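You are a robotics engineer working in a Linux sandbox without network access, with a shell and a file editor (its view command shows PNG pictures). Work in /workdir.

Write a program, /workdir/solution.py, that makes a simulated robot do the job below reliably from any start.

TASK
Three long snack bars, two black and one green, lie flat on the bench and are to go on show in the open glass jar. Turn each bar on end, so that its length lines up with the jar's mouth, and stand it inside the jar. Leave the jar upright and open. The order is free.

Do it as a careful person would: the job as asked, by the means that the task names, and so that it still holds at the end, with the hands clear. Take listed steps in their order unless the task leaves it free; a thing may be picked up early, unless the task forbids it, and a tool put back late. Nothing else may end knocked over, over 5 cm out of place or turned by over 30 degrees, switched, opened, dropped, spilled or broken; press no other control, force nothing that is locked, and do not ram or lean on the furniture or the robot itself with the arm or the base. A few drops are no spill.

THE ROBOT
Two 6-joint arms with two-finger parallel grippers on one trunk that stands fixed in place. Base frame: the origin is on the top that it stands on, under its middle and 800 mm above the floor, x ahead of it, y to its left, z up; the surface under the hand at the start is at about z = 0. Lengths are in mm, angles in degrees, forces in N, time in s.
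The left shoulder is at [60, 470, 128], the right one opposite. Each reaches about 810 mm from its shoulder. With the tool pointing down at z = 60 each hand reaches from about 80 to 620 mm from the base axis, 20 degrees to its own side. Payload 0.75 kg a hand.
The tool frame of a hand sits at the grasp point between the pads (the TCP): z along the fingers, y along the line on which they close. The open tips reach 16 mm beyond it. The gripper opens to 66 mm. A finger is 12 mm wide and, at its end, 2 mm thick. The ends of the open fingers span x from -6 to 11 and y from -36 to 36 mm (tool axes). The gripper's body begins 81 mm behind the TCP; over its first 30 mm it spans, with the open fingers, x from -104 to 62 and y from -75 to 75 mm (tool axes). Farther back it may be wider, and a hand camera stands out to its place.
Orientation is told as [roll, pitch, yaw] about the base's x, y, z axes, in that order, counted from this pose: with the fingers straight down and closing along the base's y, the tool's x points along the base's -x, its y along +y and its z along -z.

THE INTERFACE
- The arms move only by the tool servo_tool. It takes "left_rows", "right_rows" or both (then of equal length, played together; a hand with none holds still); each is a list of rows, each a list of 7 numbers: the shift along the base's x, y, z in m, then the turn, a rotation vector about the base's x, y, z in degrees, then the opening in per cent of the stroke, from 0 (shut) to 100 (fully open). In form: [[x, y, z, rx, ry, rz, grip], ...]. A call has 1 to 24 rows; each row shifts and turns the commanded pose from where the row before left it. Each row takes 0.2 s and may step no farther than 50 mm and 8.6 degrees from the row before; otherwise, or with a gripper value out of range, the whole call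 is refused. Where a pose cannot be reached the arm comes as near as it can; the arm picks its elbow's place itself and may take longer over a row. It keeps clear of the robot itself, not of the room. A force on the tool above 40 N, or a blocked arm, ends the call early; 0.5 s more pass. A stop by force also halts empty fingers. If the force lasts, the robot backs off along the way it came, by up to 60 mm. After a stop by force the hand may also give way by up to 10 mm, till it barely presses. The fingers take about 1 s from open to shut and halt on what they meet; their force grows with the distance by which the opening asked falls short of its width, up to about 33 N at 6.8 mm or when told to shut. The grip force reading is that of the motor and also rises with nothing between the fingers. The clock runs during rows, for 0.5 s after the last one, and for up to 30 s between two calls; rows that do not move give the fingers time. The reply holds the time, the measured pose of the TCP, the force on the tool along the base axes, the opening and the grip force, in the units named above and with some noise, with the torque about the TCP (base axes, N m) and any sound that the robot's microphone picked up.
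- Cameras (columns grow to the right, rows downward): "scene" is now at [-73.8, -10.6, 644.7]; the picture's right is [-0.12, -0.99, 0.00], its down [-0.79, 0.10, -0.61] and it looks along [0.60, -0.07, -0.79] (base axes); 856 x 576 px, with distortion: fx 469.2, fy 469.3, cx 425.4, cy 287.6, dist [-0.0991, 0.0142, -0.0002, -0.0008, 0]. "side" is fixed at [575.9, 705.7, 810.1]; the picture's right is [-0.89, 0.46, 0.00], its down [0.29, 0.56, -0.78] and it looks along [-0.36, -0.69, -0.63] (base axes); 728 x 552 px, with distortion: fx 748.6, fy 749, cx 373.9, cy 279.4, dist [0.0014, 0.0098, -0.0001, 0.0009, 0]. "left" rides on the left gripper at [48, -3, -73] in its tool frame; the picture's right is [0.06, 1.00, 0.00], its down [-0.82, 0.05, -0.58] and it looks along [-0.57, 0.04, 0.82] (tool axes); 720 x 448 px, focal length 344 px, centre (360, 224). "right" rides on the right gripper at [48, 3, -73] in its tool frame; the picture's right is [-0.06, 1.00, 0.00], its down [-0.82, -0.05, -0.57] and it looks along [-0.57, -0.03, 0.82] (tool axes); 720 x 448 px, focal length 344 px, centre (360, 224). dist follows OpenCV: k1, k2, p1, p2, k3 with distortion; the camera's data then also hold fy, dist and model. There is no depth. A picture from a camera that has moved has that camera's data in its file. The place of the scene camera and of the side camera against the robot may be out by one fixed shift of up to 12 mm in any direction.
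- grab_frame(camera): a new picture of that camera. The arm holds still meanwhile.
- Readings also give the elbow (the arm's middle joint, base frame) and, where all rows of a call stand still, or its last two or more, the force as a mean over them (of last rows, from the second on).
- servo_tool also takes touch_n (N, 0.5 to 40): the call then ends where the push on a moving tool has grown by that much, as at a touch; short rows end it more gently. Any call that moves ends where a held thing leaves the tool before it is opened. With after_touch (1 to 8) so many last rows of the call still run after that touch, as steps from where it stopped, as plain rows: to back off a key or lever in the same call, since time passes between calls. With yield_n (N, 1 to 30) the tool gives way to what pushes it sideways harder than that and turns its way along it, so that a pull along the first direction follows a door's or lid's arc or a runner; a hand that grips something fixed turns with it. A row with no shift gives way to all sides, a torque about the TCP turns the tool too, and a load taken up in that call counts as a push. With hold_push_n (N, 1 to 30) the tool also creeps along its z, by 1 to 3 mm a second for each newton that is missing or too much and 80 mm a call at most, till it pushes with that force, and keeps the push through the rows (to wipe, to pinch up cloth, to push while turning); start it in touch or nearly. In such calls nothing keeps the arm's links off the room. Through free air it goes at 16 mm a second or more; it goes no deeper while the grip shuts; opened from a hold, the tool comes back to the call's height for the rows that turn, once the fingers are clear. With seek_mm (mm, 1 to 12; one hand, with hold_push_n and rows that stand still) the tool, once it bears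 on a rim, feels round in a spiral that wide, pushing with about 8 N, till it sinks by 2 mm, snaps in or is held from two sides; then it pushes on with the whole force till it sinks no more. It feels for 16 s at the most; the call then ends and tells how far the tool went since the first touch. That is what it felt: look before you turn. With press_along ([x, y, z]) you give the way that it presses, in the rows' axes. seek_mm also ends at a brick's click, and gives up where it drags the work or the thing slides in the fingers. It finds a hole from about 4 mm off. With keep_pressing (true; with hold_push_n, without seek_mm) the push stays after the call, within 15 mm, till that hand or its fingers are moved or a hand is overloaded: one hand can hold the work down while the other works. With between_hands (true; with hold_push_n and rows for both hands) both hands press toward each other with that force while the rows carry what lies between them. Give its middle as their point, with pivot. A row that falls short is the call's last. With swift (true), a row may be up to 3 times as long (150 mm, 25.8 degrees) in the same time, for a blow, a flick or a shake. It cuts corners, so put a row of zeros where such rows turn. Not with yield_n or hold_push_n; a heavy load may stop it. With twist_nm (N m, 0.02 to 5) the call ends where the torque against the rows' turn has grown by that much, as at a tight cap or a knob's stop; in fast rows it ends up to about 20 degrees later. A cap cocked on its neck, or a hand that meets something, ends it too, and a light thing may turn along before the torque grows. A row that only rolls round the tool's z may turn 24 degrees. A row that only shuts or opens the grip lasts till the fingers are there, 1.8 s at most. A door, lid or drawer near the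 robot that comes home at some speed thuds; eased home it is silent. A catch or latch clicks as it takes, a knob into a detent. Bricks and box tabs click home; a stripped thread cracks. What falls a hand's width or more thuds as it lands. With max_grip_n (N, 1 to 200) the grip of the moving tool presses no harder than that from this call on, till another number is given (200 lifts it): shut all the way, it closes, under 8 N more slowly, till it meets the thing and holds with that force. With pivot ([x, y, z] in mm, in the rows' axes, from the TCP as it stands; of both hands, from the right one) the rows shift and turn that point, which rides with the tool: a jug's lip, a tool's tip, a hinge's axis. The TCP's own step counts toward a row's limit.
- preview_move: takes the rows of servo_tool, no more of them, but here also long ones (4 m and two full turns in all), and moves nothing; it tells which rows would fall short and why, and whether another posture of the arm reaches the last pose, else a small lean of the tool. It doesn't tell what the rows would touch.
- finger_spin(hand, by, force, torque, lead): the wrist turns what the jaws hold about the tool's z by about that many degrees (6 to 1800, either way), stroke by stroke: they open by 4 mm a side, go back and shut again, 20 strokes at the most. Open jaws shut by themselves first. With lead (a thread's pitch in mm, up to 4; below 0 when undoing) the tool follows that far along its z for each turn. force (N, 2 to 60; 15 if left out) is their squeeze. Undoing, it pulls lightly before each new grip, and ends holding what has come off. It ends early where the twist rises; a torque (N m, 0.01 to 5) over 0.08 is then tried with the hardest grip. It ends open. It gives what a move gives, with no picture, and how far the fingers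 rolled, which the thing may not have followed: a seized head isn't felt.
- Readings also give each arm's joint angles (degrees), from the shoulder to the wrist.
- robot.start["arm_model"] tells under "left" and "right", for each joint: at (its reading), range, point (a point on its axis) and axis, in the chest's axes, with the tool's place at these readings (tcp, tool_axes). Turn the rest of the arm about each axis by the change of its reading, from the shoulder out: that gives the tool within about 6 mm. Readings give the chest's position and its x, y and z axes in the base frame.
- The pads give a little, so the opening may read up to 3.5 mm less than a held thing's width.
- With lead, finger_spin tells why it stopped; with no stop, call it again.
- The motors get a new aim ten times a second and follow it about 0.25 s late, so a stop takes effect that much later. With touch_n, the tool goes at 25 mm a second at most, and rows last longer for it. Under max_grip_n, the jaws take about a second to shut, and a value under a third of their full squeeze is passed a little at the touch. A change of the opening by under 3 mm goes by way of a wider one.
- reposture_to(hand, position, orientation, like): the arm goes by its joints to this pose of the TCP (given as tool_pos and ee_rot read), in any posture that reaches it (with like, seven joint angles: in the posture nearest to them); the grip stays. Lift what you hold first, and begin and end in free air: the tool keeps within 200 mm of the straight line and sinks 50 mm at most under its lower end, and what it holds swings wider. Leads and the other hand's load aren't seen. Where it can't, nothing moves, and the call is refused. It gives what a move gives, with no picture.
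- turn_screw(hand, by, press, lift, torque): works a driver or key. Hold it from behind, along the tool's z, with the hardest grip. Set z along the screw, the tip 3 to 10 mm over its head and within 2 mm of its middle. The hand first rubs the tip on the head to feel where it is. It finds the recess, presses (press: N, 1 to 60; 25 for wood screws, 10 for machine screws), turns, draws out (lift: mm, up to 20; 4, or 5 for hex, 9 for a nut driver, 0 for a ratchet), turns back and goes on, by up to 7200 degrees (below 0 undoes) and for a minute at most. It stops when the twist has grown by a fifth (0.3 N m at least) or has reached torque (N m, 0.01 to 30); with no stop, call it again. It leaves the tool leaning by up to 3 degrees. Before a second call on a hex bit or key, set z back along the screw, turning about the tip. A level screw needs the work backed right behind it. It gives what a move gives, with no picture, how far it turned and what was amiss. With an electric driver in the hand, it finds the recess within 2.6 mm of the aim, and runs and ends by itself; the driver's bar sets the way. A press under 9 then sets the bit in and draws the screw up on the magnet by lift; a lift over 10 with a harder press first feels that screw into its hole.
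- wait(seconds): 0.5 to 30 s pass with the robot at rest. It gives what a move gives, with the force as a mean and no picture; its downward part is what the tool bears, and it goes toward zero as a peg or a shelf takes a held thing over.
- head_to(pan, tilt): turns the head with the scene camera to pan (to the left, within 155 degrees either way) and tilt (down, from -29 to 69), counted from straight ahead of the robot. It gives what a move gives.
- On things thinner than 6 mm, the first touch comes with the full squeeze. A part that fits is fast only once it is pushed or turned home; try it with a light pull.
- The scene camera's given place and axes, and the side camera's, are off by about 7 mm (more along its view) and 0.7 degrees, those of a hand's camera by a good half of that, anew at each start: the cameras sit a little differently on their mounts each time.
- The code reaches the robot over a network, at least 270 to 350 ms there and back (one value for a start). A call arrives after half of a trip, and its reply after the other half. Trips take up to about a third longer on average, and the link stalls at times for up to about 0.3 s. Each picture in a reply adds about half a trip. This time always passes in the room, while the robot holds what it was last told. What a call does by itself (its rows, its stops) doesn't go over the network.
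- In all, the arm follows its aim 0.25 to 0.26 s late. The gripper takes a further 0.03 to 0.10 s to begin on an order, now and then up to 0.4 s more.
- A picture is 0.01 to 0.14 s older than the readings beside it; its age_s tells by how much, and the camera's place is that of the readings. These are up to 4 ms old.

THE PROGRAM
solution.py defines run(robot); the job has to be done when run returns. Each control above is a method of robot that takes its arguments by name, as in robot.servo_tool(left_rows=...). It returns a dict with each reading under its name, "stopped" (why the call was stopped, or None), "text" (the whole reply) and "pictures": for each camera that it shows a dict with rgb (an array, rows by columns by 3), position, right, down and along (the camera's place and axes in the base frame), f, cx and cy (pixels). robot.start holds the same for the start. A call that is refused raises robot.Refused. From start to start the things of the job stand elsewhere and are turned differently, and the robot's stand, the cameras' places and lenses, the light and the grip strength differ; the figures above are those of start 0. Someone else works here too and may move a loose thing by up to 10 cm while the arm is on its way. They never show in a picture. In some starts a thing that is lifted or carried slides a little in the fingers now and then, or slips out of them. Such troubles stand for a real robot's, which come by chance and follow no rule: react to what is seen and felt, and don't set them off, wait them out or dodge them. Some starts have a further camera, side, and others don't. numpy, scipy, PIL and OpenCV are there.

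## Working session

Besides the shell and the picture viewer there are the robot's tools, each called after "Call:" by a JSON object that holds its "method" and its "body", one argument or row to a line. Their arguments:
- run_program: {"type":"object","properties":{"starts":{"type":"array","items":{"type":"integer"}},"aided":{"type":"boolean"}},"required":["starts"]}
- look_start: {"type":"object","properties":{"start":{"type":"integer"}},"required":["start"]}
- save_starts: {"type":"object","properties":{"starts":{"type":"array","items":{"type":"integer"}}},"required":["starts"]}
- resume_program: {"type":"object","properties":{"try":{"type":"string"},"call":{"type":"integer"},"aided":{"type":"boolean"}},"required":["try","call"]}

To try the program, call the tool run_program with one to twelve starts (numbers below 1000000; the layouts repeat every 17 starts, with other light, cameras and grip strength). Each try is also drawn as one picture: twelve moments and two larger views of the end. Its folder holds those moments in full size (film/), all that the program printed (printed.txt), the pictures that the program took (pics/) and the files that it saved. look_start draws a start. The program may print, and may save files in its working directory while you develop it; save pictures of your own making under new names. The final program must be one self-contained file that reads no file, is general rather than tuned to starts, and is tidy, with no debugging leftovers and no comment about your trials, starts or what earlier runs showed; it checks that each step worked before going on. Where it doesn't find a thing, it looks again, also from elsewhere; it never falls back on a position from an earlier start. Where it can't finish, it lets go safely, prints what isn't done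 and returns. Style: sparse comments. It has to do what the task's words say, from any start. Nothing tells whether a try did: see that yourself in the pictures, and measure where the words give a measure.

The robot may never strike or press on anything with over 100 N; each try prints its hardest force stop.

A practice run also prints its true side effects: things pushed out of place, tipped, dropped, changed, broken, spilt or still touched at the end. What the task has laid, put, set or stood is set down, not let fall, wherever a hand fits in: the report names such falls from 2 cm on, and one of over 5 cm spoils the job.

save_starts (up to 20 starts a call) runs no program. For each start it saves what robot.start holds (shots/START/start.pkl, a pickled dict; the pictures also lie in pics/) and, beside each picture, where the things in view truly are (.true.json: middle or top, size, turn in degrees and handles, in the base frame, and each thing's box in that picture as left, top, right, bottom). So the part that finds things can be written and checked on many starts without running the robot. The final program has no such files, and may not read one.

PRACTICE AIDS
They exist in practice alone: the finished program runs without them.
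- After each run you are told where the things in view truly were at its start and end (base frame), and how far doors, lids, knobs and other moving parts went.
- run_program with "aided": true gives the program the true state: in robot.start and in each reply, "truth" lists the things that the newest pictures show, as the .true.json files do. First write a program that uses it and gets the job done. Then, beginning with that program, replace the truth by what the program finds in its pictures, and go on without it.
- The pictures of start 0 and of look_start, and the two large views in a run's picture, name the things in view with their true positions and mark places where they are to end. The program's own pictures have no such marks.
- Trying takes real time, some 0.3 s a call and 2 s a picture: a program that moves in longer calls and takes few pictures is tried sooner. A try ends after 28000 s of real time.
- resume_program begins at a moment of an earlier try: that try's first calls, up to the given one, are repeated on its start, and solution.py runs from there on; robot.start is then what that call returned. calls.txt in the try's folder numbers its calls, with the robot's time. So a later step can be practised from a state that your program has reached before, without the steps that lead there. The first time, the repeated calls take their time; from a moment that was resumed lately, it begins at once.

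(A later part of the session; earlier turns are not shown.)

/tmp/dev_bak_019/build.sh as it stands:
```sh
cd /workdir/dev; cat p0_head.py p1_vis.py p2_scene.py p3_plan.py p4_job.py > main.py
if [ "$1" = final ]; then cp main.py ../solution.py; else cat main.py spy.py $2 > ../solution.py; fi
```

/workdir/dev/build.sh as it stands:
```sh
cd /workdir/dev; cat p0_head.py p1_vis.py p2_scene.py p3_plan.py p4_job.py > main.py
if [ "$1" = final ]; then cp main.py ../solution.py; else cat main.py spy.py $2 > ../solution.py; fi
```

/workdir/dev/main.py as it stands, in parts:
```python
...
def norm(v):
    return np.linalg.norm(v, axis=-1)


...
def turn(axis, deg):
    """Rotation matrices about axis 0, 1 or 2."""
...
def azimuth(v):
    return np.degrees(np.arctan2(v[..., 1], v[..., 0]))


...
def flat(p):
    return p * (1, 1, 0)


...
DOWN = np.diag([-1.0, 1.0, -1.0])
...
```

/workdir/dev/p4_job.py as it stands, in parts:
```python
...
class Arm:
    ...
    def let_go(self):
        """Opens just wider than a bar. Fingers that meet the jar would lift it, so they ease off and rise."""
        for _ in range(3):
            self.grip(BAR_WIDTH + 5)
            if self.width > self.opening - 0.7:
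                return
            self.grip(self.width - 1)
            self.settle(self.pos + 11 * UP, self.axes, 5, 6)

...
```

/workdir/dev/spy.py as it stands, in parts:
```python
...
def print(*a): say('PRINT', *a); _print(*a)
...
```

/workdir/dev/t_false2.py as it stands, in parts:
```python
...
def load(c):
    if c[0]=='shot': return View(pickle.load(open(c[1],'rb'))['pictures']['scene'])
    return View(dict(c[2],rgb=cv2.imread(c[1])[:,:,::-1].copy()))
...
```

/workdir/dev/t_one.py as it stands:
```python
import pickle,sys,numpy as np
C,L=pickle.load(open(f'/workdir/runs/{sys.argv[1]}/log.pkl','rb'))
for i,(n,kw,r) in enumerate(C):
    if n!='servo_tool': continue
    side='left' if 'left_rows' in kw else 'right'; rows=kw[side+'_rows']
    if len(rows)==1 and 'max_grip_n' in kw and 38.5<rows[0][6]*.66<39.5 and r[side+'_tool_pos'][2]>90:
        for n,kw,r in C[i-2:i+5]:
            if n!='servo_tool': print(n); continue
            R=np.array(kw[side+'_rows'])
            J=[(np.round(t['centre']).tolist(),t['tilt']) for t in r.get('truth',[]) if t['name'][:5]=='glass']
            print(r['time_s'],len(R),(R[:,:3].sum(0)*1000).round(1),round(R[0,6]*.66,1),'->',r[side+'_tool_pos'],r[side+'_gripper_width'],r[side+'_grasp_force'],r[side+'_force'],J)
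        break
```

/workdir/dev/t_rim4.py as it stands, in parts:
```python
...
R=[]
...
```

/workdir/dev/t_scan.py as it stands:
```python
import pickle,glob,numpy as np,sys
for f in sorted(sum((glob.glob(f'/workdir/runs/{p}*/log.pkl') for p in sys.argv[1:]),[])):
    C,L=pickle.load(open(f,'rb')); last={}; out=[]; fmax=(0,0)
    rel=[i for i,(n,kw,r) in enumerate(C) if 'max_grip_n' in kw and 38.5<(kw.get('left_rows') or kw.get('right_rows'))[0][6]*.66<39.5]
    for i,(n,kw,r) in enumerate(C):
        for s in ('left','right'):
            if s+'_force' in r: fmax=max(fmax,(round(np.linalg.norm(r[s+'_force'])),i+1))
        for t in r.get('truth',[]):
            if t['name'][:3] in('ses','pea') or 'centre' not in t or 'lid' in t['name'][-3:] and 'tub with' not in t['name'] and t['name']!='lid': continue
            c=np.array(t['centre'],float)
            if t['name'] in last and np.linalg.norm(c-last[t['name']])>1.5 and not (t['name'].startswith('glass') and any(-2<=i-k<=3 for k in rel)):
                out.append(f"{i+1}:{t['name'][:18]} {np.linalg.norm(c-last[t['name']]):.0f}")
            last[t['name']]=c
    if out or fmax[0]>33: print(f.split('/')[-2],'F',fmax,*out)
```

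Call:
{"method": "run_program", "body": {
  "starts": [2030,1037,1020,1032,1107,1108,1109,1110],
  "aided": true
}}

```text
start 2030: the program ran to its end; ended at 284 s after 147 calls; force stops 0; side effects: none; picture: runs/045_start2030/film.png
truly, at the start (base frame, mm): sesame bar middle [302.0, -176.0, 10.0], turned -82.0 degrees; glass storage jar middle [347.0, -39.0, 82.0], turned -15.0 degrees; pea stick pack middle [301.0, 180.0, 10.0], turned -45.0 degrees; sesame bar middle [322.0, -255.0, 10.0], turned 104.0 degrees; ink pad middle [606.0, 475.0, 438.0], turned -90.0 degrees; purple tub lid middle [370.0, 354.0, 64.0], turned -90.0 degrees; green tub lid middle [230.0, 354.0, 64.0], turned -90.0 degrees; sweet scoop middle [300.0, 489.0, 21.0], turned 2.0 degrees; stock card middle [586.0, 630.0, 430.0], turned -90.0 degrees; tub with the purple lid middle [370.0, 354.0, 33.0], turned -90.0 degrees; tub with the green lid middle [230.0, 354.0, 33.0], turned -90.0 degrees; tub with the white lid middle [606.0, 320.0, 463.0], turned -90.0 degrees; tongs middle [326.0, 690.0, 15.0], turned 0.0 degrees; spray bottle trigger middle [404.0, 850.0, 225.0], turned to -0.0 degrees (shut 0.0, open 20.0); shop scale middle [370.0, -530.0, 210.0], turned -90.0 degrees; steel mixing bowl middle [580.0, 384.0, 40.0], turned -90.0 degrees
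truly, at the end (base frame, mm): sesame bar middle [358.0, -39.0, 67.0], turned 89.0 degrees; glass storage jar middle [348.0, -38.0, 82.0], turned -14.0 degrees; pea stick pack middle [378.0, -39.0, 67.0], turned 89.0 degrees; sesame bar middle [337.0, -37.0, 67.0], turned -91.0 degrees; shop scale middle [370.0, -530.0, 210.0], turned -90.0 degrees; ink pad middle [606.0, 475.0, 438.0], turned -90.0 degrees; purple tub lid middle [370.0, 354.0, 64.0], turned -90.0 degrees; green tub lid middle [230.0, 354.0, 64.0], turned -90.0 degrees; shop scale tare button middle [226.0, -590.0, 64.0], slid to -0.0 (shut 0.0, open 2.0); sweet scoop middle [300.0, 489.0, 21.0], turned 2.0 degrees; stock card middle [586.0, 630.0, 430.0], turned -90.0 degrees; tub with the purple lid middle [370.0, 354.0, 33.0], turned -90.0 degrees; tub with the green lid middle [230.0, 354.0, 33.0], turned -90.0 degrees; tub with the white lid middle [606.0, 320.0, 463.0], turned -90.0 degrees; tongs middle [326.0, 690.0, 15.0], turned 0.0 degrees; power key of the label printer middle [280.0, -782.0, 89.0], slid to -0.0 (shut 0.0, open 2.0)
truly, parts that move: spray bottle trigger turns from 0 (shut) to 20 (open) degrees: -0 at the start, -0 to -0 on the way, -0 at the end; shop scale tare button slides from 0 (shut) to 2 (open) mm: -0 at the start, -0 to -0 on the way, -0 at the end; power key of the label printer slides from 0 (shut) to 2 (open) mm: -0 at the start, -0 to -0 on the way, -0 at the end
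the right arm stopped: stopped in row 6 (right hand): the held thing left the tool; the commanded pose is now the measured one

start 1037: the program ran to its end; ended at 308 s after 160 calls; force stops 0; side effects: none; picture: runs/045_start1037/film.png
truly, at the start (base frame, mm): sesame bar middle [213.0, -105.0, 10.0], turned -85.0 degrees; glass storage jar middle [394.0, -43.0, 82.0], turned 170.0 degrees; pea stick pack middle [247.0, 219.0, 10.0], turned -143.0 degrees; sesame bar middle [293.0, -361.0, 10.0], turned 106.0 degrees; purple tub lid middle [370.0, 364.0, 64.0], turned -90.0 degrees; green tub lid middle [230.0, 364.0, 64.0], turned -90.0 degrees; stock card middle [586.0, 530.0, 430.0], turned -90.0 degrees; sweet scoop middle [300.0, 499.0, 21.0], turned 2.0 degrees; ink pad middle [606.0, 375.0, 438.0], turned -90.0 degrees; tub with the purple lid middle [370.0, 364.0, 33.0], turned -90.0 degrees; tub with the green lid middle [230.0, 364.0, 33.0], turned -90.0 degrees; tongs middle [326.0, 590.0, 15.0], turned 0.0 degrees; spray bottle middle [440.0, 750.0, 135.0], turned 0.0 degrees; steel mixing bowl middle [580.0, 394.0, 40.0], turned -90.0 degrees; tub with the white lid middle [606.0, 220.0, 463.0], turned -90.0 degrees; white tub lid middle [606.0, 220.0, 494.0], turned -90.0 degrees
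truly, at the end (base frame, mm): sesame bar middle [421.0, -35.0, 67.0], turned 101.0 degrees; glass storage jar middle [393.0, -44.0, 82.0], turned 170.0 degrees; pea stick pack middle [382.0, -25.0, 67.0], turned -127.0 degrees; sesame bar middle [402.0, -41.0, 67.0], turned -79.0 degrees; stock card middle [586.0, 530.0, 430.0], turned -90.0 degrees; ink pad middle [606.0, 375.0, 438.0], turned -90.0 degrees; purple tub lid middle [370.0, 364.0, 64.0], turned -90.0 degrees; green tub lid middle [230.0, 364.0, 64.0], turned -90.0 degrees; shop scale middle [370.0, -630.0, 210.0], turned -90.0 degrees; sweet scoop middle [300.0, 499.0, 21.0], turned 2.0 degrees; tub with the purple lid middle [370.0, 364.0, 33.0], turned -90.0 degrees; tub with the green lid middle [230.0, 364.0, 33.0], turned -90.0 degrees; tongs middle [326.0, 590.0, 15.0], turned 0.0 degrees; shop scale tare button middle [226.0, -690.0, 64.0], slid to -0.0 (shut 0.0, open 2.0); tub with the white lid middle [606.0, 220.0, 463.0], turned -90.0 degrees; spray bottle middle [440.0, 750.0, 135.0], turned 0.0 degrees
truly, parts that move: shop scale tare button slides from 0 (shut) to 2 (open) mm: -0 at the start, -0 to -0 on the way, -0 at the end; top drawer slides from 0 (shut) to 695 (open) mm: 0 at the start, 0 to 0 on the way, 0 at the end; second drawer slides from 0 (shut) to 695 (open) mm: 0 at the start, 0 to 0 on the way, 0 at the end; spray bottle trigger turns from 0 (shut) to 20 (open) degrees: -0 at the start, -0 to -0 on the way, -0 at the end

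start 1020: the program ran to its end; ended at 379 s after 178 calls; force stops 0; side effects: none; picture: runs/045_start1020/film.png
truly, at the start (base frame, mm): sesame bar middle [213.0, -105.0, 10.0], turned -85.0 degrees; glass storage jar middle [394.0, -43.0, 82.0], turned 170.0 degrees; pea stick pack middle [247.0, 219.0, 10.0], turned -143.0 degrees; sesame bar middle [293.0, -361.0, 10.0], turned 106.0 degrees; stock card middle [586.0, 530.0, 430.0], turned -90.0 degrees; purple tub lid middle [370.0, 364.0, 64.0], turned -90.0 degrees; green tub lid middle [230.0, 364.0, 64.0], turned -90.0 degrees; ink pad middle [606.0, 375.0, 438.0], turned -90.0 degrees; spray bottle trigger middle [403.0, 750.0, 225.0], turned to -0.0 degrees (shut 0.0, open 20.0); sweet scoop middle [300.0, 499.0, 21.0], turned 2.0 degrees; tub with the purple lid middle [370.0, 364.0, 33.0], turned -90.0 degrees; tub with the green lid middle [230.0, 364.0, 33.0], turned -90.0 degrees; tongs middle [326.0, 590.0, 15.0], turned 0.0 degrees; rubber stamp middle [606.0, 680.0, 469.0], turned -90.0 degrees; spray bottle middle [440.0, 750.0, 135.0], turned 0.0 degrees; tub with the white lid middle [606.0, 220.0, 463.0], turned -90.0 degrees
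truly, at the end (base frame, mm): sesame bar middle [403.0, -42.0, 67.0], turned -86.0 degrees; glass storage jar middle [393.0, -42.0, 82.0], turned 170.0 degrees; pea stick pack middle [382.0, -43.0, 67.0], turned -86.0 degrees; sesame bar middle [423.0, -39.0, 67.0], turned -86.0 degrees; stock card middle [586.0, 530.0, 430.0], turned -90.0 degrees; ink pad middle [606.0, 375.0, 438.0], turned -90.0 degrees; purple tub lid middle [370.0, 364.0, 64.0], turned -90.0 degrees; green tub lid middle [230.0, 364.0, 64.0], turned -90.0 degrees; spray bottle trigger middle [403.0, 750.0, 225.0], turned to -0.0 degrees (shut 0.0, open 20.0); shop scale middle [370.0, -630.0, 210.0], turned -90.0 degrees; sweet scoop middle [300.0, 499.0, 21.0], turned 2.0 degrees; tub with the purple lid middle [370.0, 364.0, 33.0], turned -90.0 degrees; tub with the green lid middle [230.0, 364.0, 33.0], turned -90.0 degrees; tongs middle [326.0, 590.0, 15.0], turned 0.0 degrees; shop scale tare button middle [226.0, -690.0, 64.0], slid to -0.0 (shut 0.0, open 2.0); rubber stamp middle [606.0, 680.0, 469.0], turned -90.0 degrees
truly, parts that move: spray bottle trigger turns from 0 (shut) to 20 (open) degrees: -0 at the start, -0 to -0 on the way, -0 at the end; shop scale tare button slides from 0 (shut) to 2 (open) mm: -0 at the start, -0 to -0 on the way, -0 at the end; top drawer slides from 0 (shut) to 695 (open) mm: 0 at the start, 0 to 0 on the way, 0 at the end; second drawer slides from 0 (shut) to 695 (open) mm: 0 at the start, 0 to 0 on the way, 0 at the end
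the black bar is not seen where it was

start 1032: the program ran to its end; ended at 252 s after 126 calls; force stops 0; side effects: none; picture: runs/045_start1032/film.png
truly, at the start (base frame, mm): sesame bar middle [187.0, -281.0, 10.0], turned -164.0 degrees; glass storage jar middle [389.0, -143.0, 82.0], turned -52.0 degrees; pea stick pack middle [291.0, 61.0, 10.0], turned 128.0 degrees; sesame bar middle [283.0, -399.0, 10.0], turned 66.0 degrees; stock card middle [586.0, 480.0, 430.0], turned -90.0 degrees; tongs middle [326.0, 540.0, 15.0], turned 0.0 degrees; sweet scoop middle [300.0, 339.0, 21.0], turned 2.0 degrees; ink pad middle [606.0, 325.0, 438.0], turned -90.0 degrees; spray bottle middle [440.0, 700.0, 135.0], turned 0.0 degrees; rubber stamp middle [606.0, 630.0, 469.0], turned -90.0 degrees; purple tub lid middle [370.0, 204.0, 64.0], turned -90.0 degrees; green tub lid middle [230.0, 204.0, 64.0], turned -90.0 degrees; tub with the purple lid middle [370.0, 204.0, 33.0], turned -90.0 degrees; tub with the green lid middle [230.0, 204.0, 33.0], turned -90.0 degrees; top drawer middle [241.0, 498.0, -112.0], slid to 0.0 (shut 0.0, open 695.0); tub with the white lid middle [606.0, 170.0, 463.0], turned -90.0 degrees
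truly, at the end (base frame, mm): sesame bar middle [400.0, -145.0, 67.0], turned 90.0 degrees; glass storage jar middle [390.0, -145.0, 82.0], turned -53.0 degrees; pea stick pack middle [420.0, -146.0, 67.0], turned -90.0 degrees; sesame bar middle [379.0, -140.0, 68.0], turned -86.0 degrees; spray bottle trigger middle [403.0, 700.0, 225.0], turned to -0.0 degrees (shut 0.0, open 20.0); stock card middle [586.0, 480.0, 430.0], turned -90.0 degrees; tongs middle [326.0, 540.0, 15.0], turned 0.0 degrees; sweet scoop middle [300.0, 339.0, 21.0], turned 2.0 degrees; ink pad middle [606.0, 325.0, 438.0], turned -90.0 degrees; shop scale middle [370.0, -680.0, 210.0], turned -90.0 degrees; spray bottle middle [440.0, 700.0, 135.0], turned 0.0 degrees; rubber stamp middle [606.0, 630.0, 469.0], turned -90.0 degrees; purple tub lid middle [370.0, 204.0, 64.0], turned -90.0 degrees; green tub lid middle [230.0, 204.0, 64.0], turned -90.0 degrees; shop scale tare button middle [226.0, -740.0, 64.0], slid to -0.0 (shut 0.0, open 2.0); tub with the purple lid middle [370.0, 204.0, 33.0], turned -90.0 degrees
truly, parts that move: top drawer slides from 0 (shut) to 695 (open) mm: 0 at the start, 0 to 0 on the way, 0 at the end; shop scale tare button slides from 0 (shut) to 2 (open) mm: -0 at the start, -0 to -0 on the way, -0 at the end; spray bottle trigger turns from 0 (shut) to 20 (open) degrees: -0 at the start, -0 to -0 on the way, -0 at the end

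start 1107: the program ran to its end; ended at 570 s after 257 calls; force stops 0; side effects: none; picture: runs/045_start1107/film.png
truly, at the start (base frame, mm): sesame bar middle [254.0, -228.0, 10.0], turned -78.0 degrees; glass storage jar middle [422.0, -32.0, 82.0], turned -68.0 degrees; pea stick pack middle [162.0, 171.0, 10.0], turned 128.0 degrees; sesame bar middle [353.0, -355.0, 10.0], turned -11.0 degrees; stock card middle [586.0, 530.0, 430.0], turned -90.0 degrees; purple tub lid middle [370.0, 374.0, 64.0], turned -90.0 degrees; green tub lid middle [230.0, 374.0, 64.0], turned -90.0 degrees; ink pad middle [606.0, 375.0, 438.0], turned -90.0 degrees; spray bottle trigger middle [403.0, 750.0, 225.0], turned to -0.0 degrees (shut 0.0, open 20.0); sweet scoop middle [300.0, 509.0, 21.0], turned 2.0 degrees; tub with the purple lid middle [370.0, 374.0, 33.0], turned -90.0 degrees; tub with the green lid middle [230.0, 374.0, 33.0], turned -90.0 degrees; tongs middle [326.0, 590.0, 15.0], turned 0.0 degrees; spray bottle middle [440.0, 750.0, 135.0], turned 0.0 degrees; tub with the white lid middle [606.0, 220.0, 463.0], turned -90.0 degrees; white tub lid middle [606.0, 220.0, 494.0], turned -90.0 degrees
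truly, at the end (base frame, mm): sesame bar middle [449.0, -21.0, 67.0], turned -59.0 degrees; glass storage jar middle [423.0, -37.0, 82.0], turned -69.0 degrees; pea stick pack middle [409.0, -39.0, 67.0], turned -77.0 degrees; sesame bar middle [432.0, -32.0, 67.0], turned -59.0 degrees; stock card middle [586.0, 530.0, 430.0], turned -90.0 degrees; ink pad middle [606.0, 375.0, 438.0], turned -90.0 degrees; purple tub lid middle [370.0, 374.0, 64.0], turned -90.0 degrees; green tub lid middle [230.0, 374.0, 64.0], turned -90.0 degrees; spray bottle trigger middle [403.0, 750.0, 225.0], turned to -0.0 degrees (shut 0.0, open 20.0); shop scale middle [370.0, -630.0, 210.0], turned -90.0 degrees; sweet scoop middle [300.0, 509.0, 21.0], turned 2.0 degrees; tub with the purple lid middle [370.0, 374.0, 33.0], turned -90.0 degrees; tub with the green lid middle [230.0, 374.0, 33.0], turned -90.0 degrees; tongs middle [326.0, 590.0, 15.0], turned 0.0 degrees; shop scale tare button middle [226.0, -690.0, 64.0], slid to -0.0 (shut 0.0, open 2.0); tub with the white lid middle [606.0, 220.0, 463.0], turned -90.0 degrees
truly, parts that move: spray bottle trigger turns from 0 (shut) to 20 (open) degrees: -0 at the start, -0 to -0 on the way, -0 at the end; shop scale tare button slides from 0 (shut) to 2 (open) mm: -0 at the start, -0 to -0 on the way, -0 at the end; top drawer slides from 0 (shut) to 695 (open) mm: 0 at the start, 0 to 0 on the way, 0 at the end
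the right arm stopped: stopped in row 8 (right hand): the held thing left the tool; the commanded pose is now the measured one
the right arm stopped: stopped in row 6 (right hand): the held thing left the tool; the commanded pose is now the measured one
the green bar is not seen where it was
the green bar is not seen where it was

start 1108: the program ran to its end; ended at 251 s after 123 calls; force stops 0; side effects: none; picture: runs/045_start1108/film.png
truly, at the start (base frame, mm): sesame bar middle [126.0, -337.0, 10.0], turned 52.0 degrees; glass storage jar middle [206.0, -105.0, 82.0], turned 22.0 degrees; pea stick pack middle [313.0, 64.0, 10.0], turned -147.0 degrees; sesame bar middle [342.0, -365.0, 10.0], turned 147.0 degrees; sweet scoop middle [300.0, 411.0, 21.0], turned 2.0 degrees; green tub lid middle [230.0, 276.0, 64.0], turned -90.0 degrees; purple tub lid middle [370.0, 276.0, 64.0], turned -90.0 degrees; tongs middle [326.0, 590.0, 15.0], turned 0.0 degrees; shop scale middle [370.0, -630.0, 210.0], turned -90.0 degrees; tub with the green lid middle [230.0, 276.0, 33.0], turned -90.0 degrees; tub with the purple lid middle [370.0, 276.0, 33.0], turned -90.0 degrees; spray bottle middle [440.0, 750.0, 135.0], turned 0.0 degrees; shop scale tare button middle [226.0, -690.0, 64.0], slid to -0.0 (shut 0.0, open 2.0); tub with the white lid middle [606.0, 220.0, 463.0], turned -90.0 degrees; white tub lid middle [606.0, 220.0, 494.0], turned -90.0 degrees; steel mixing bowl middle [580.0, 306.0, 40.0], turned -90.0 degrees
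truly, at the end (base frame, mm): sesame bar middle [215.0, -103.0, 67.0], turned -90.0 degrees; glass storage jar middle [206.0, -105.0, 82.0], turned 22.0 degrees; pea stick pack middle [235.0, -105.0, 67.0], turned -90.0 degrees; sesame bar middle [195.0, -102.0, 67.0], turned 90.0 degrees; sweet scoop middle [300.0, 411.0, 21.0], turned 2.0 degrees; shop scale middle [370.0, -630.0, 210.0], turned -90.0 degrees; green tub lid middle [230.0, 276.0, 64.0], turned -90.0 degrees; purple tub lid middle [370.0, 276.0, 64.0], turned -90.0 degrees; tongs middle [326.0, 590.0, 15.0], turned 0.0 degrees; shop scale tare button middle [226.0, -690.0, 64.0], slid to -0.0 (shut 0.0, open 2.0); tub with the green lid middle [230.0, 276.0, 33.0], turned -90.0 degrees; tub with the purple lid middle [370.0, 276.0, 33.0], turned -90.0 degrees; spray bottle middle [440.0, 750.0, 135.0], turned 0.0 degrees; tub with the white lid middle [606.0, 220.0, 463.0], turned -90.0 degrees; white tub lid middle [606.0, 220.0, 494.0], turned -90.0 degrees; steel mixing bowl middle [580.0, 306.0, 40.0], turned -90.0 degrees
truly, parts that move: shop scale tare button slides from 0 (shut) to 2 (open) mm: -0 at the start, -0 to -0 on the way, -0 at the end; top drawer slides from 0 (shut) to 695 (open) mm: 0 at the start, 0 to 0 on the way, 0 at the end

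start 1109: the program ran to its end; ended at 263 s after 135 calls; force stops 0; side effects: none; picture: runs/045_start1109/film.png
truly, at the start (base frame, mm): sesame bar middle [176.0, -141.0, 10.0], turned 120.0 degrees; glass storage jar middle [320.0, -23.0, 82.0], turned -117.0 degrees; pea stick pack middle [278.0, 184.0, 10.0], turned -151.0 degrees; sesame bar middle [415.0, -388.0, 10.0], turned 76.0 degrees; purple tub lid middle [370.0, 367.0, 64.0], turned -90.0 degrees; green tub lid middle [230.0, 367.0, 64.0], turned -90.0 degrees; stock card middle [586.0, 530.0, 430.0], turned -90.0 degrees; sweet scoop middle [300.0, 502.0, 21.0], turned 2.0 degrees; spray bottle trigger middle [403.0, 750.0, 225.0], turned to -0.0 degrees (shut 0.0, open 20.0); ink pad middle [606.0, 375.0, 438.0], turned -90.0 degrees; tub with the purple lid middle [370.0, 367.0, 33.0], turned -90.0 degrees; tub with the green lid middle [230.0, 367.0, 33.0], turned -90.0 degrees; tongs middle [326.0, 590.0, 15.0], turned 0.0 degrees; spray bottle middle [440.0, 750.0, 135.0], turned 0.0 degrees; steel mixing bowl middle [580.0, 397.0, 40.0], turned -90.0 degrees; tub with the white lid middle [606.0, 220.0, 463.0], turned -90.0 degrees
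truly, at the end (base frame, mm): sesame bar middle [330.0, -26.0, 67.0], turned -94.0 degrees; glass storage jar middle [320.0, -24.0, 82.0], turned -116.0 degrees; pea stick pack middle [307.0, -29.0, 68.0], turned -80.0 degrees; sesame bar middle [351.0, -26.0, 67.0], turned -95.0 degrees; stock card middle [586.0, 530.0, 430.0], turned -90.0 degrees; ink pad middle [606.0, 375.0, 438.0], turned -90.0 degrees; purple tub lid middle [370.0, 367.0, 64.0], turned -90.0 degrees; green tub lid middle [230.0, 367.0, 64.0], turned -90.0 degrees; shop scale middle [370.0, -630.0, 210.0], turned -90.0 degrees; spray bottle trigger middle [403.0, 750.0, 225.0], turned to -0.0 degrees (shut 0.0, open 20.0); sweet scoop middle [300.0, 502.0, 21.0], turned 2.0 degrees; tub with the purple lid middle [370.0, 367.0, 33.0], turned -90.0 degrees; tub with the green lid middle [230.0, 367.0, 33.0], turned -90.0 degrees; tongs middle [326.0, 590.0, 15.0], turned 0.0 degrees; shop scale tare button middle [226.0, -690.0, 64.0], slid to -0.0 (shut 0.0, open 2.0); tub with the white lid middle [606.0, 220.0, 463.0], turned -90.0 degrees
truly, parts that move: spray bottle trigger turns from 0 (shut) to 20 (open) degrees: -0 at the start, -0 to -0 on the way, -0 at the end; shop scale tare button slides from 0 (shut) to 2 (open) mm: -0 at the start, -0 to -0 on the way, -0 at the end; top drawer slides from 0 (shut) to 695 (open) mm: 0 at the start, 0 to 0 on the way, 0 at the end; second drawer slides from 0 (shut) to 695 (open) mm: 0 at the start, 0 to 0 on the way, 0 at the end

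start 1110: the program ran to its end; ended at 353 s after 170 calls; force stops 0; side effects: none; picture: runs/045_start1110/film.png
truly, at the start (base frame, mm): sesame bar middle [351.0, -113.0, 10.0], turned 156.0 degrees; glass storage jar middle [191.0, -20.0, 82.0], turned -6.0 degrees; pea stick pack middle [369.0, 246.0, 10.0], turned -70.0 degrees; sesame bar middle [407.0, -261.0, 10.0], turned -168.0 degrees; purple tub lid middle [370.0, 412.0, 64.0], turned -90.0 degrees; green tub lid middle [230.0, 412.0, 64.0], turned -90.0 degrees; tub with the purple lid middle [370.0, 412.0, 33.0], turned -90.0 degrees; tub with the green lid middle [230.0, 412.0, 33.0], turned -90.0 degrees; sweet scoop middle [300.0, 547.0, 21.0], turned 2.0 degrees; tongs middle [326.0, 640.0, 15.0], turned 0.0 degrees; tub with the white lid middle [606.0, 270.0, 463.0], turned -90.0 degrees; steel mixing bowl middle [580.0, 442.0, 40.0], turned -90.0 degrees; white tub lid middle [606.0, 270.0, 494.0], turned -90.0 degrees; spray bottle middle [440.0, 800.0, 135.0], turned 0.0 degrees; lid middle [550.0, -30.0, 13.0], turned -90.0 degrees
truly, at the end (base frame, mm): sesame bar middle [219.0, -8.0, 67.0], turned -66.0 degrees; glass storage jar middle [191.0, -21.0, 82.0], turned -6.0 degrees; pea stick pack middle [183.0, -26.0, 67.0], turned 114.0 degrees; sesame bar middle [200.0, -15.0, 67.0], turned 114.0 degrees; shop scale middle [370.0, -580.0, 210.0], turned -90.0 degrees; purple tub lid middle [370.0, 412.0, 64.0], turned -90.0 degrees; green tub lid middle [230.0, 412.0, 64.0], turned -90.0 degrees; shop scale tare button middle [226.0, -640.0, 64.0], slid to -0.0 (shut 0.0, open 2.0); tub with the purple lid middle [370.0, 412.0, 33.0], turned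 -90.0 degrees; tub with the green lid middle [230.0, 412.0, 33.0], turned -90.0 degrees; sweet scoop middle [300.0, 547.0, 21.0], turned 2.0 degrees; tub with the white lid middle [606.0, 270.0, 463.0], turned -90.0 degrees; white tub lid middle [606.0, 270.0, 494.0], turned -90.0 degrees; tongs middle [326.0, 640.0, 15.0], turned 0.0 degrees; steel mixing bowl middle [580.0, 442.0, 40.0], turned -90.0 degrees; spray bottle middle [440.0, 800.0, 135.0], turned 0.0 degrees
truly, parts that move: shop scale tare button slides from 0 (shut) to 2 (open) mm: -0 at the start, -0 to -0 on the way, -0 at the end; power key of the label printer slides from 0 (shut) to 2 (open) mm: -0 at the start, -0 to -0 on the way, -0 at the end; spray bottle trigger turns from 0 (shut) to 20 (open) degrees: -0 at the start, -0 to -0 on the way, -0 at the end; second drawer slides from 0 (shut) to 695 (open) mm: 0 at the start, 0 to 0 on the way, 0 at the end
the green bar is not seen where it was
the right arm stopped: stopped in row 6 (right hand): the held thing left the tool; the commanded pose is now the measured one
```

```bash
cd /workdir/dev; cat > t_land2.py <<'E'
import pickle,glob,numpy as np,sys
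from main import *
fm=lambda b:'x%3d y%3d z%3d t%3d'%b
for f in sorted(sum((glob.glob(f'/workdir/runs/{p}*/log.pkl') for p in sys.argv[1:]),[])):
    C,L=pickle.load(open(f,'rb')); last=-99
    print(f.split('/')[-2])
    for i,(n,kw,r) in enumerate(C):
        if n!='servo_tool' or 'truth' not in r: continue
        side='left' if 'left_rows' in kw else 'right'; R=kw[side+'_rows']
        if len(R)==1 and 'max_grip_n' in kw and 38.5<R[0][6]*.66<39.5 and r[side+'_tool_pos'][2]>90 and i>last:
            last=next(j for j in range(i,len(C)) if C[j][0]=='grab_frame')
            H=Rotation.from_euler('xyz',r[side+'_ee_rot'],degrees=True).as_matrix()@DOWN; az=azimuth(H[:,0]); A=turn(2,az)
            def jar(r): return ([t for t in r.get('truth',[]) if t['name'].startswith('glass')] or [None])[0]
            def bars(r):
                J=jar(r)
                if not J: return []
                J=flat(np.array(J['centre']))
                return [(*((np.array(t['centre'])-J)@A).round().astype(int).tolist(),t['tilt']) for t in r['truth'] if t['name'][:3] in('ses','pea') and norm(flat(t['centre']-J))<60]
            b0=bars(C[i-1][2]); J=[jar(c[2]) for c in C[i-3:last+1] if jar(c[2])]
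            print('  ',fm(max(b0,key=lambda b:b[2])) if b0 else '','->',[b[3] for b in sorted(bars(C[last][2]))[::-1]],'jar shift %d lift %d tilt %d'%(max(norm(flat(np.array(j['centre'])-J[0]['centre'])) for j in J),max(j['centre'][2]-82 for j in J),max(j['tilt'] for j in J)),[c[2][side+'_gripper_width'] for c in C[i:last] if 'max_grip_n' in c[1]])
E
python3 t_land2.py 045; python3 t_scan.py 045
```

```text
045_start1020
   x 25 y  5 z 83 t 85 -> [81] jar shift 0 lift 0 tilt 0 [37.0, 35.7, 38.8]
   x  9 y  2 z 91 t 85 -> [81, 81] jar shift 1 lift 0 tilt 0 [38.8]
   x-17 y  0 z101 t 80 -> [81, 81, 81] jar shift 0 lift 0 tilt 0 [39.2]
045_start1032
   x 23 y  0 z 79 t 82 -> [82] jar shift 1 lift 0 tilt 0 [35.7, 33.7, 38.5]
   x 10 y  0 z 92 t 84 -> [82, 82] jar shift 1 lift 0 tilt 0 [39.2]
   x-15 y  0 z103 t 81 -> [82, 82, 81] jar shift 0 lift 0 tilt 0 [39.1]
045_start1037
   x 24 y  2 z 84 t 85 -> [80] jar shift 1 lift 0 tilt 1 [35.5, 36.1, 39.0]
   x 10 y  3 z 89 t 84 -> [82, 82] jar shift 1 lift 0 tilt 0 [38.9]
   x-18 y  2 z105 t 82 -> [82, 82, 85] jar shift 0 lift 0 tilt 0 [39.6]
045_start1107
   x 27 y  1 z 80 t 94 -> [97] jar shift 4 lift 0 tilt 0 [39.1]
   x 12 y  0 z 85 t 85 -> [97, 83] jar shift 1 lift 0 tilt 0 [38.6]
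   x-15 y  0 z 97 t 81 -> [97, 83, 82] jar shift 0 lift 0 tilt 0 [39.3]
045_start1108
   x 24 y  0 z 79 t 83 -> [81] jar shift 0 lift 0 tilt 0 [35.7, 34.0, 38.5]
   x  9 y  2 z 91 t 83 -> [81, 81] jar shift 0 lift 0 tilt 0 [38.9]
   x-17 y  0 z104 t 80 -> [81, 81, 81] jar shift 0 lift 0 tilt 0 [39.4]
045_start1109
   x 27 y -1 z 83 t 84 -> [82] jar shift 1 lift 0 tilt 0 [36.8, 33.4, 38.7]
   x 10 y  0 z 90 t 85 -> [82, 81] jar shift 1 lift 0 tilt 0 [39.1]
   x-15 y  0 z102 t 79 -> [82, 81, 81] jar shift 0 lift 0 tilt 0 [38.9]
045_start1110
   x 27 y  1 z 80 t 84 -> [82] jar shift 1 lift 0 tilt 0 [35.3, 32.0, 38.9]
   x 12 y  1 z 89 t 84 -> [84, 84] jar shift 1 lift 0 tilt 0 [37.8, 39.1, 39.4]
   x-17 y -1 z 97 t 81 -> [84, 84, 83] jar shift 0 lift 0 tilt 0 [39.3]
045_start2030
   x 26 y  1 z 71 t 83 -> [80] jar shift 1 lift 0 tilt 0 [35.2, 33.9, 38.5]
   x  7 y  1 z 85 t 81 -> [81, 80] jar shift 1 lift 0 tilt 0 [38.7]
   x-16 y  2 z 99 t 79 -> [80, 80, 80] jar shift 0 lift 0 tilt 0 [39.0]
```

```bash
cd /workdir/dev; for s in 1110 1109 1037; do python3 t_one.py 045_start$s; echo; done; cat ../runs/045_start1107/out.txt | grep -E "TAKE|PRINT|LAY|STAND|DRAG|fit_bar|truth" | cut -c1-190
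```

```text
69.7 4 [  4.4   1.8 -26.1] 0.0 -> [217.1, -15.7, 161.3] 32.9 15.5 [-1.0, 1.9, 5.3] [([191.0, -20.0, 82.0], 0)]
71.4 4 [  4.   1. -18.] 0.0 -> [221.2, -14.8, 144.6] 32.9 15.5 [-0.2, 2.2, 7.7] [([191.0, -20.0, 82.0], 0)]
72.6 1 [0. 0. 0.] 39.0 -> [221.3, -14.8, 144.4] 35.3 0.1 [-1.9, -1.4, 7.3] [([191.0, -21.0, 82.0], 0)]
74.4 1 [0. 0. 0.] 34.3 -> [222.0, -14.7, 143.5] 32.0 0.0 [-1.3, -2.5, 3.2] [([191.0, -20.0, 82.0], 0)]
76.1 2 [ 0.  0. 11.] 34.3 -> [222.4, -16.1, 146.5] 34.1 0.1 [-2.4, -10.0, -4.5] [([191.0, -20.0, 82.0], 0)]
77.4 2 [-0.4  1.4  8. ] 34.3 -> [222.6, -15.1, 148.7] 34.1 0.1 [0.7, -5.7, -5.6] [([191.0, -20.0, 82.0], 0)]
78.5 1 [-0.6  0.4  5.8] 34.3 -> [222.7, -14.3, 149.9] 34.1 0.1 [0.4, 0.7, -5.3] [([191.0, -20.0, 82.0], 0)]

58.0 4 [  5.3   0.8 -23.9] 0.0 -> [334.9, -18.5, 159.6] 33.2 16.6 [0.5, 3.5, 5.9] [([320.0, -23.0, 82.0], 0)]
59.6 4 [  6.7  -0.1 -15.7] 0.0 -> [341.1, -18.8, 144.7] 33.2 16.3 [-0.4, 3.0, 6.5] [([320.0, -23.0, 82.0], 0)]
61.2 1 [0. 0. 0.] 39.0 -> [341.6, -18.7, 144.6] 36.8 0.1 [0.4, 4.3, 9.7] [([320.0, -23.0, 82.0], 0)]
62.9 1 [0. 0. 0.] 35.8 -> [342.5, -18.9, 143.3] 33.4 0.2 [0.8, 5.2, 6.0] [([320.0, -23.0, 82.0], 0)]
64.7 2 [ 0.  0. 11.] 35.8 -> [342.1, -19.4, 148.3] 36.2 0.2 [-5.5, -15.6, -4.4] [([320.0, -23.0, 82.0], 0)]
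66.0 2 [0.4 0.5 6. ] 35.8 -> [342.7, -19.2, 151.6] 36.2 0.0 [-4.3, -13.0, -5.7] [([320.0, -23.0, 82.0], 0)]
67.5 1 [0. 0. 0.] 39.0 -> [342.1, -18.7, 152.0] 38.7 0.0 [-2.8, -6.3, -0.9] [([320.0, -24.0, 82.0], 0)]

58.2 4 [  5.5  -0.5 -24.4] 0.0 -> [413.0, -47.0, 153.9] 33.2 15.6 [0.8, 2.7, 5.7] [([394.0, -43.0, 82.0], 0)]
59.9 4 [  3.3  -1.2 -15.7] 0.0 -> [416.9, -48.8, 140.1] 33.2 15.7 [2.1, 5.9, 6.1] [([394.0, -43.0, 82.0], 0)]
61.1 1 [0. 0. 0.] 39.0 -> [417.8, -49.2, 140.1] 35.5 0.1 [-3.1, -5.1, 2.8] [([394.0, -43.0, 82.0], 0)]
62.7 1 [0. 0. 0.] 34.5 -> [418.2, -49.0, 140.2] 36.1 0.0 [0.6, 3.1, 8.6] [([394.0, -43.0, 82.0], 0)]
64.7 2 [ 0.  0. 11.] 34.5 -> [416.2, -52.0, 140.7] 36.9 0.0 [-3.1, -4.2, 1.6] [([393.0, -44.0, 82.0], 0)]
66.0 2 [ 2.   3.  10.5] 34.5 -> [417.5, -49.5, 145.8] 34.3 0.1 [-6.4, -8.5, -4.5] [([393.0, -44.0, 82.0], 0)]
67.1 1 [0.7 0.5 5.4] 34.5 -> [418.6, -47.8, 151.5] 33.9 0.1 [-3.8, -7.5, -5.1] [([393.0, -44.0, 82.0], 0)]

[3]   truth [('ses', [254, -228, 10], 12, 0), ('gla', [422, -32, 82], 22, 0), ('pea', [162, 171, 10], 38, 0), ('ses', [353, -355, 10], 79, 0)] 
[3] TAKE right black [ 252. -226.] 12
[7]   fit_bar [9.6 5.4 9.2] [ 6.4  1.1 -0. ] 0.88
[9]   fit_bar [-0.  -0.6 -1.8] [-0.2 -3.2  0.2] 0.9
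[12] STAND right 10.0
[13] PRINT the right arm stopped: stopped in row 8 (right hand): the held thing left the tool; the commanded pose is now the measured one
[15]   truth [('ses', [99, -247, 10], 115, 180), ('gla', [422, -32, 82], 22, 0), ('pea', [162, 171, 10], 38, 0), ('ses', [353, -355, 10], 79, 0)] 
[15] TAKE right black [  98. -247.] 115 0 -5 66.0
[19]   fit_bar [-13.  -12.7  -1.4] [ 5.2  2.4 -2.4] 0.97
[24] LAY [ 170. -120.   10.] 150
[33]   truth [('ses', [159, -113, 10], 152, 180), ('gla', [422, -32, 82], 22, 0), ('pea', [162, 171, 10], 38, 0), ('ses', [353, -355, 10], 79, 0)] 
[33] TAKE right black [ 158. -113.] 153
[38]   fit_bar [-5.1 11.7 -4.8] [8.  1.9 0.5] 0.9
[40]   fit_bar [ 1.6 -3.5  1.7] [ 1.2 -3.4 -0.4] 0.92
[44] STAND right 30.0
[67]   truth [('ses', [449, -19, 67], 34, 97), ('gla', [423, -36, 82], 22, 0), ('pea', [162, 171, 10], 38, 0), ('ses', [353, -355, 10], 79, 0)] [([31, 2, 67], 4, 97)]
[67] TAKE right black [ 349. -353.] 78 0 -5 66.0
[71]   fit_bar [-5.1 -9.6 -3.6] [ 6.4  5.2 -2.2] 0.75
[77] LAY [ 410. -320.   10.] 135
[85]   truth [('ses', [449, -19, 67], 34, 97), ('gla', [423, -36, 82], 22, 0), ('pea', [162, 171, 10], 38, 0), ('ses', [410, -318, 10], 137, 0)] [([31, 2, 67], 4, 97)]
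[85] TAKE right black [ 406. -316.] -43
[89]   fit_bar [ 5.9 13.3 10.4] [1.9 2.2 0.9] 1.07
[94]   fit_bar [ 4.  -1.9 -1.8] [-0.7 -4.5 -1.3] 1.06
[98] STAND right 30.0
[121]   truth [('ses', [449, -21, 67], 32, 97), ('gla', [423, -37, 82], 22, 0), ('pea', [162, 171, 10], 38, 0), ('ses', [432, -32, 67], 31, 83)] [([31, 1, 67], 2, 97), ([10, 0, 67], 1, 83)]
[121] TAKE left green [161. 170.] -142 0 -5 66.0
[125]   fit_bar [ 0.9 -6.5 -3.7] [ 0.4 -7.8  2.2] 0.55
[130] LAY [130. 160.  10.] -60
[139]   truth [('ses', [449, -21, 67], 32, 97), ('gla', [423, -37, 82], 22, 0), ('pea', [130, 160, 10], 117, 0), ('ses', [432, -32, 67], 31, 83)] [([31, 1, 67], 2, 97), ([10, 0, 67], 1, 83)]
[139] TAKE right green [129. 159.] 117
[143]   fit_bar [ -0.3  10.2 -15. ] [1.8 4.  1.5] 1.28
[146]   fit_bar [ 0.5 -3.6  2.6] [-0.1 -2.9 -0.8] 1.17
[150] PRINT the right arm stopped: stopped in row 6 (right hand): the held thing left the tool; the commanded pose is now the measured one
[153]   truth [('ses', [449, -21, 67], 32, 97), ('gla', [423, -37, 82], 22, 0), ('pea', [148, 166, 15], 154, 58), ('ses', [432, -32, 67], 31, 83)] [([31, 1, 67], 2, 97), ([10, 0, 67], 1, 83)
[153] TAKE left green [150. 170.] -23 0 -5 66.0
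[157]   fit_bar [ -7.7  -1.3 -27.9] [-6.2  8.6  0.3] 0.34
[157]   fit_bar [ 10.7  -5.1 -11.6] [0.  0.  1.7] 0.51 ROLLED0
[157]   fit_bar [ -5.9  -2.8 -12. ] [ 0.   0.  -1.9] 0.6 ROLLED1
[157]   fit_bar [-7.3 -1.4 -7.4] [ 0.   0.  -1.6] 0.69 ROLLED2
[163] LAY [130. 120.  10.] -60
[181]   truth [('ses', [449, -21, 67], 32, 97), ('gla', [423, -37, 82], 22, 0), ('pea', [124, 100, 15], 128, 58), ('ses', [432, -32, 67], 31, 83)] [([31, 1, 67], 2, 97), ([10, 0, 67], 1, 83)
[181] TAKE right green [128. 102.] 131
[185]   fit_bar [ 43.6  23.4 -20.2] [4.9 9.2 3.7] 0.81
[185] PRINT the green bar is not seen where it was
[188]   truth [('ses', [449, -21, 67], 32, 97), ('gla', [423, -37, 82], 22, 0), ('pea', [124, 100, 15], 128, 58), ('ses', [432, -32, 67], 31, 83)] [([31, 1, 67], 2, 97), ([10, 0, 67], 1, 83)
[188] TAKE right green [128. 102.] 132
[193]   fit_bar [ 43.5  23.6 -20.3] [5.2 9.1 3.3] 0.8
[193] PRINT the green bar is not seen where it was
[196]   truth [('ses', [449, -21, 67], 32, 97), ('gla', [423, -37, 82], 22, 0), ('pea', [124, 100, 15], 128, 58), ('ses', [432, -32, 67], 31, 83)] [([31, 1, 67], 2, 97), ([10, 0, 67], 1, 83)
[196] TAKE left green [128. 102.] -48 0 -5 66.0
[200]   fit_bar [ -8.4  -2.5 -28. ] [-7.9  9.  -0.2] 0.36
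[200]   fit_bar [-9.5 -4.9 11.6] [ 0.  0. -2.] 0.55 ROLLED0
[200]   fit_bar [  0.2  -4.3 -12. ] [ 0.   0.  -2.5] 0.58 ROLLED1
[200]   fit_bar [-5.7 -2.9 -8.9] [ 0.   0.  -2.5] 0.71 ROLLED2
[207] LAY [130.  80.  10.] -60
[224]   truth [('ses', [449, -21, 67], 32, 97), ('gla', [423, -37, 82], 22, 0), ('pea', [146, 89, 10], 119, 0), ('ses', [432, -32, 67], 31, 83)] [([31, 1, 67], 2, 97), ([10, 0, 67], 1, 83)]
[224] TAKE right green [145.  89.] 119
[228]   fit_bar [ -0.2  10.6 -12.4] [2.3 3.4 1.5] 1.27
[231]   fit_bar [ 0.  -2.7  0.8] [-0.2 -2.  -0.4] 1.2
[235] STAND right 30.0
[257]   truth [('ses', [449, -21, 67], 31, 97), ('gla', [423, -37, 82], 21, 0), ('pea', [409, -39, 67], 13, 82), ('ses', [432, -32, 67], 31, 83)] [([31, 1, 67], 1, 97), ([-13, 5, 67], -17, 8
```

```bash
cd /workdir/dev; sed -i 's/self.grip(self.width - 1)$/self.grip(self.width - 3.5)/' p4_job.py; sh build.sh; grep -n -A9 "def let_go" ../solution.py
```

```text
817:    def let_go(self):
818-        """Opens just wider than a bar. Fingers that meet the jar would lift it, so they ease off and rise."""
819-        for _ in range(3):
820-            self.grip(BAR_WIDTH + 5)
821-            if self.width > self.opening - 0.7:
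822-                return
823-            self.grip(self.width - 3.5)
824-            self.settle(self.pos + 11 * UP, self.axes, 5, 6)
825-
826-    def look(self):
```

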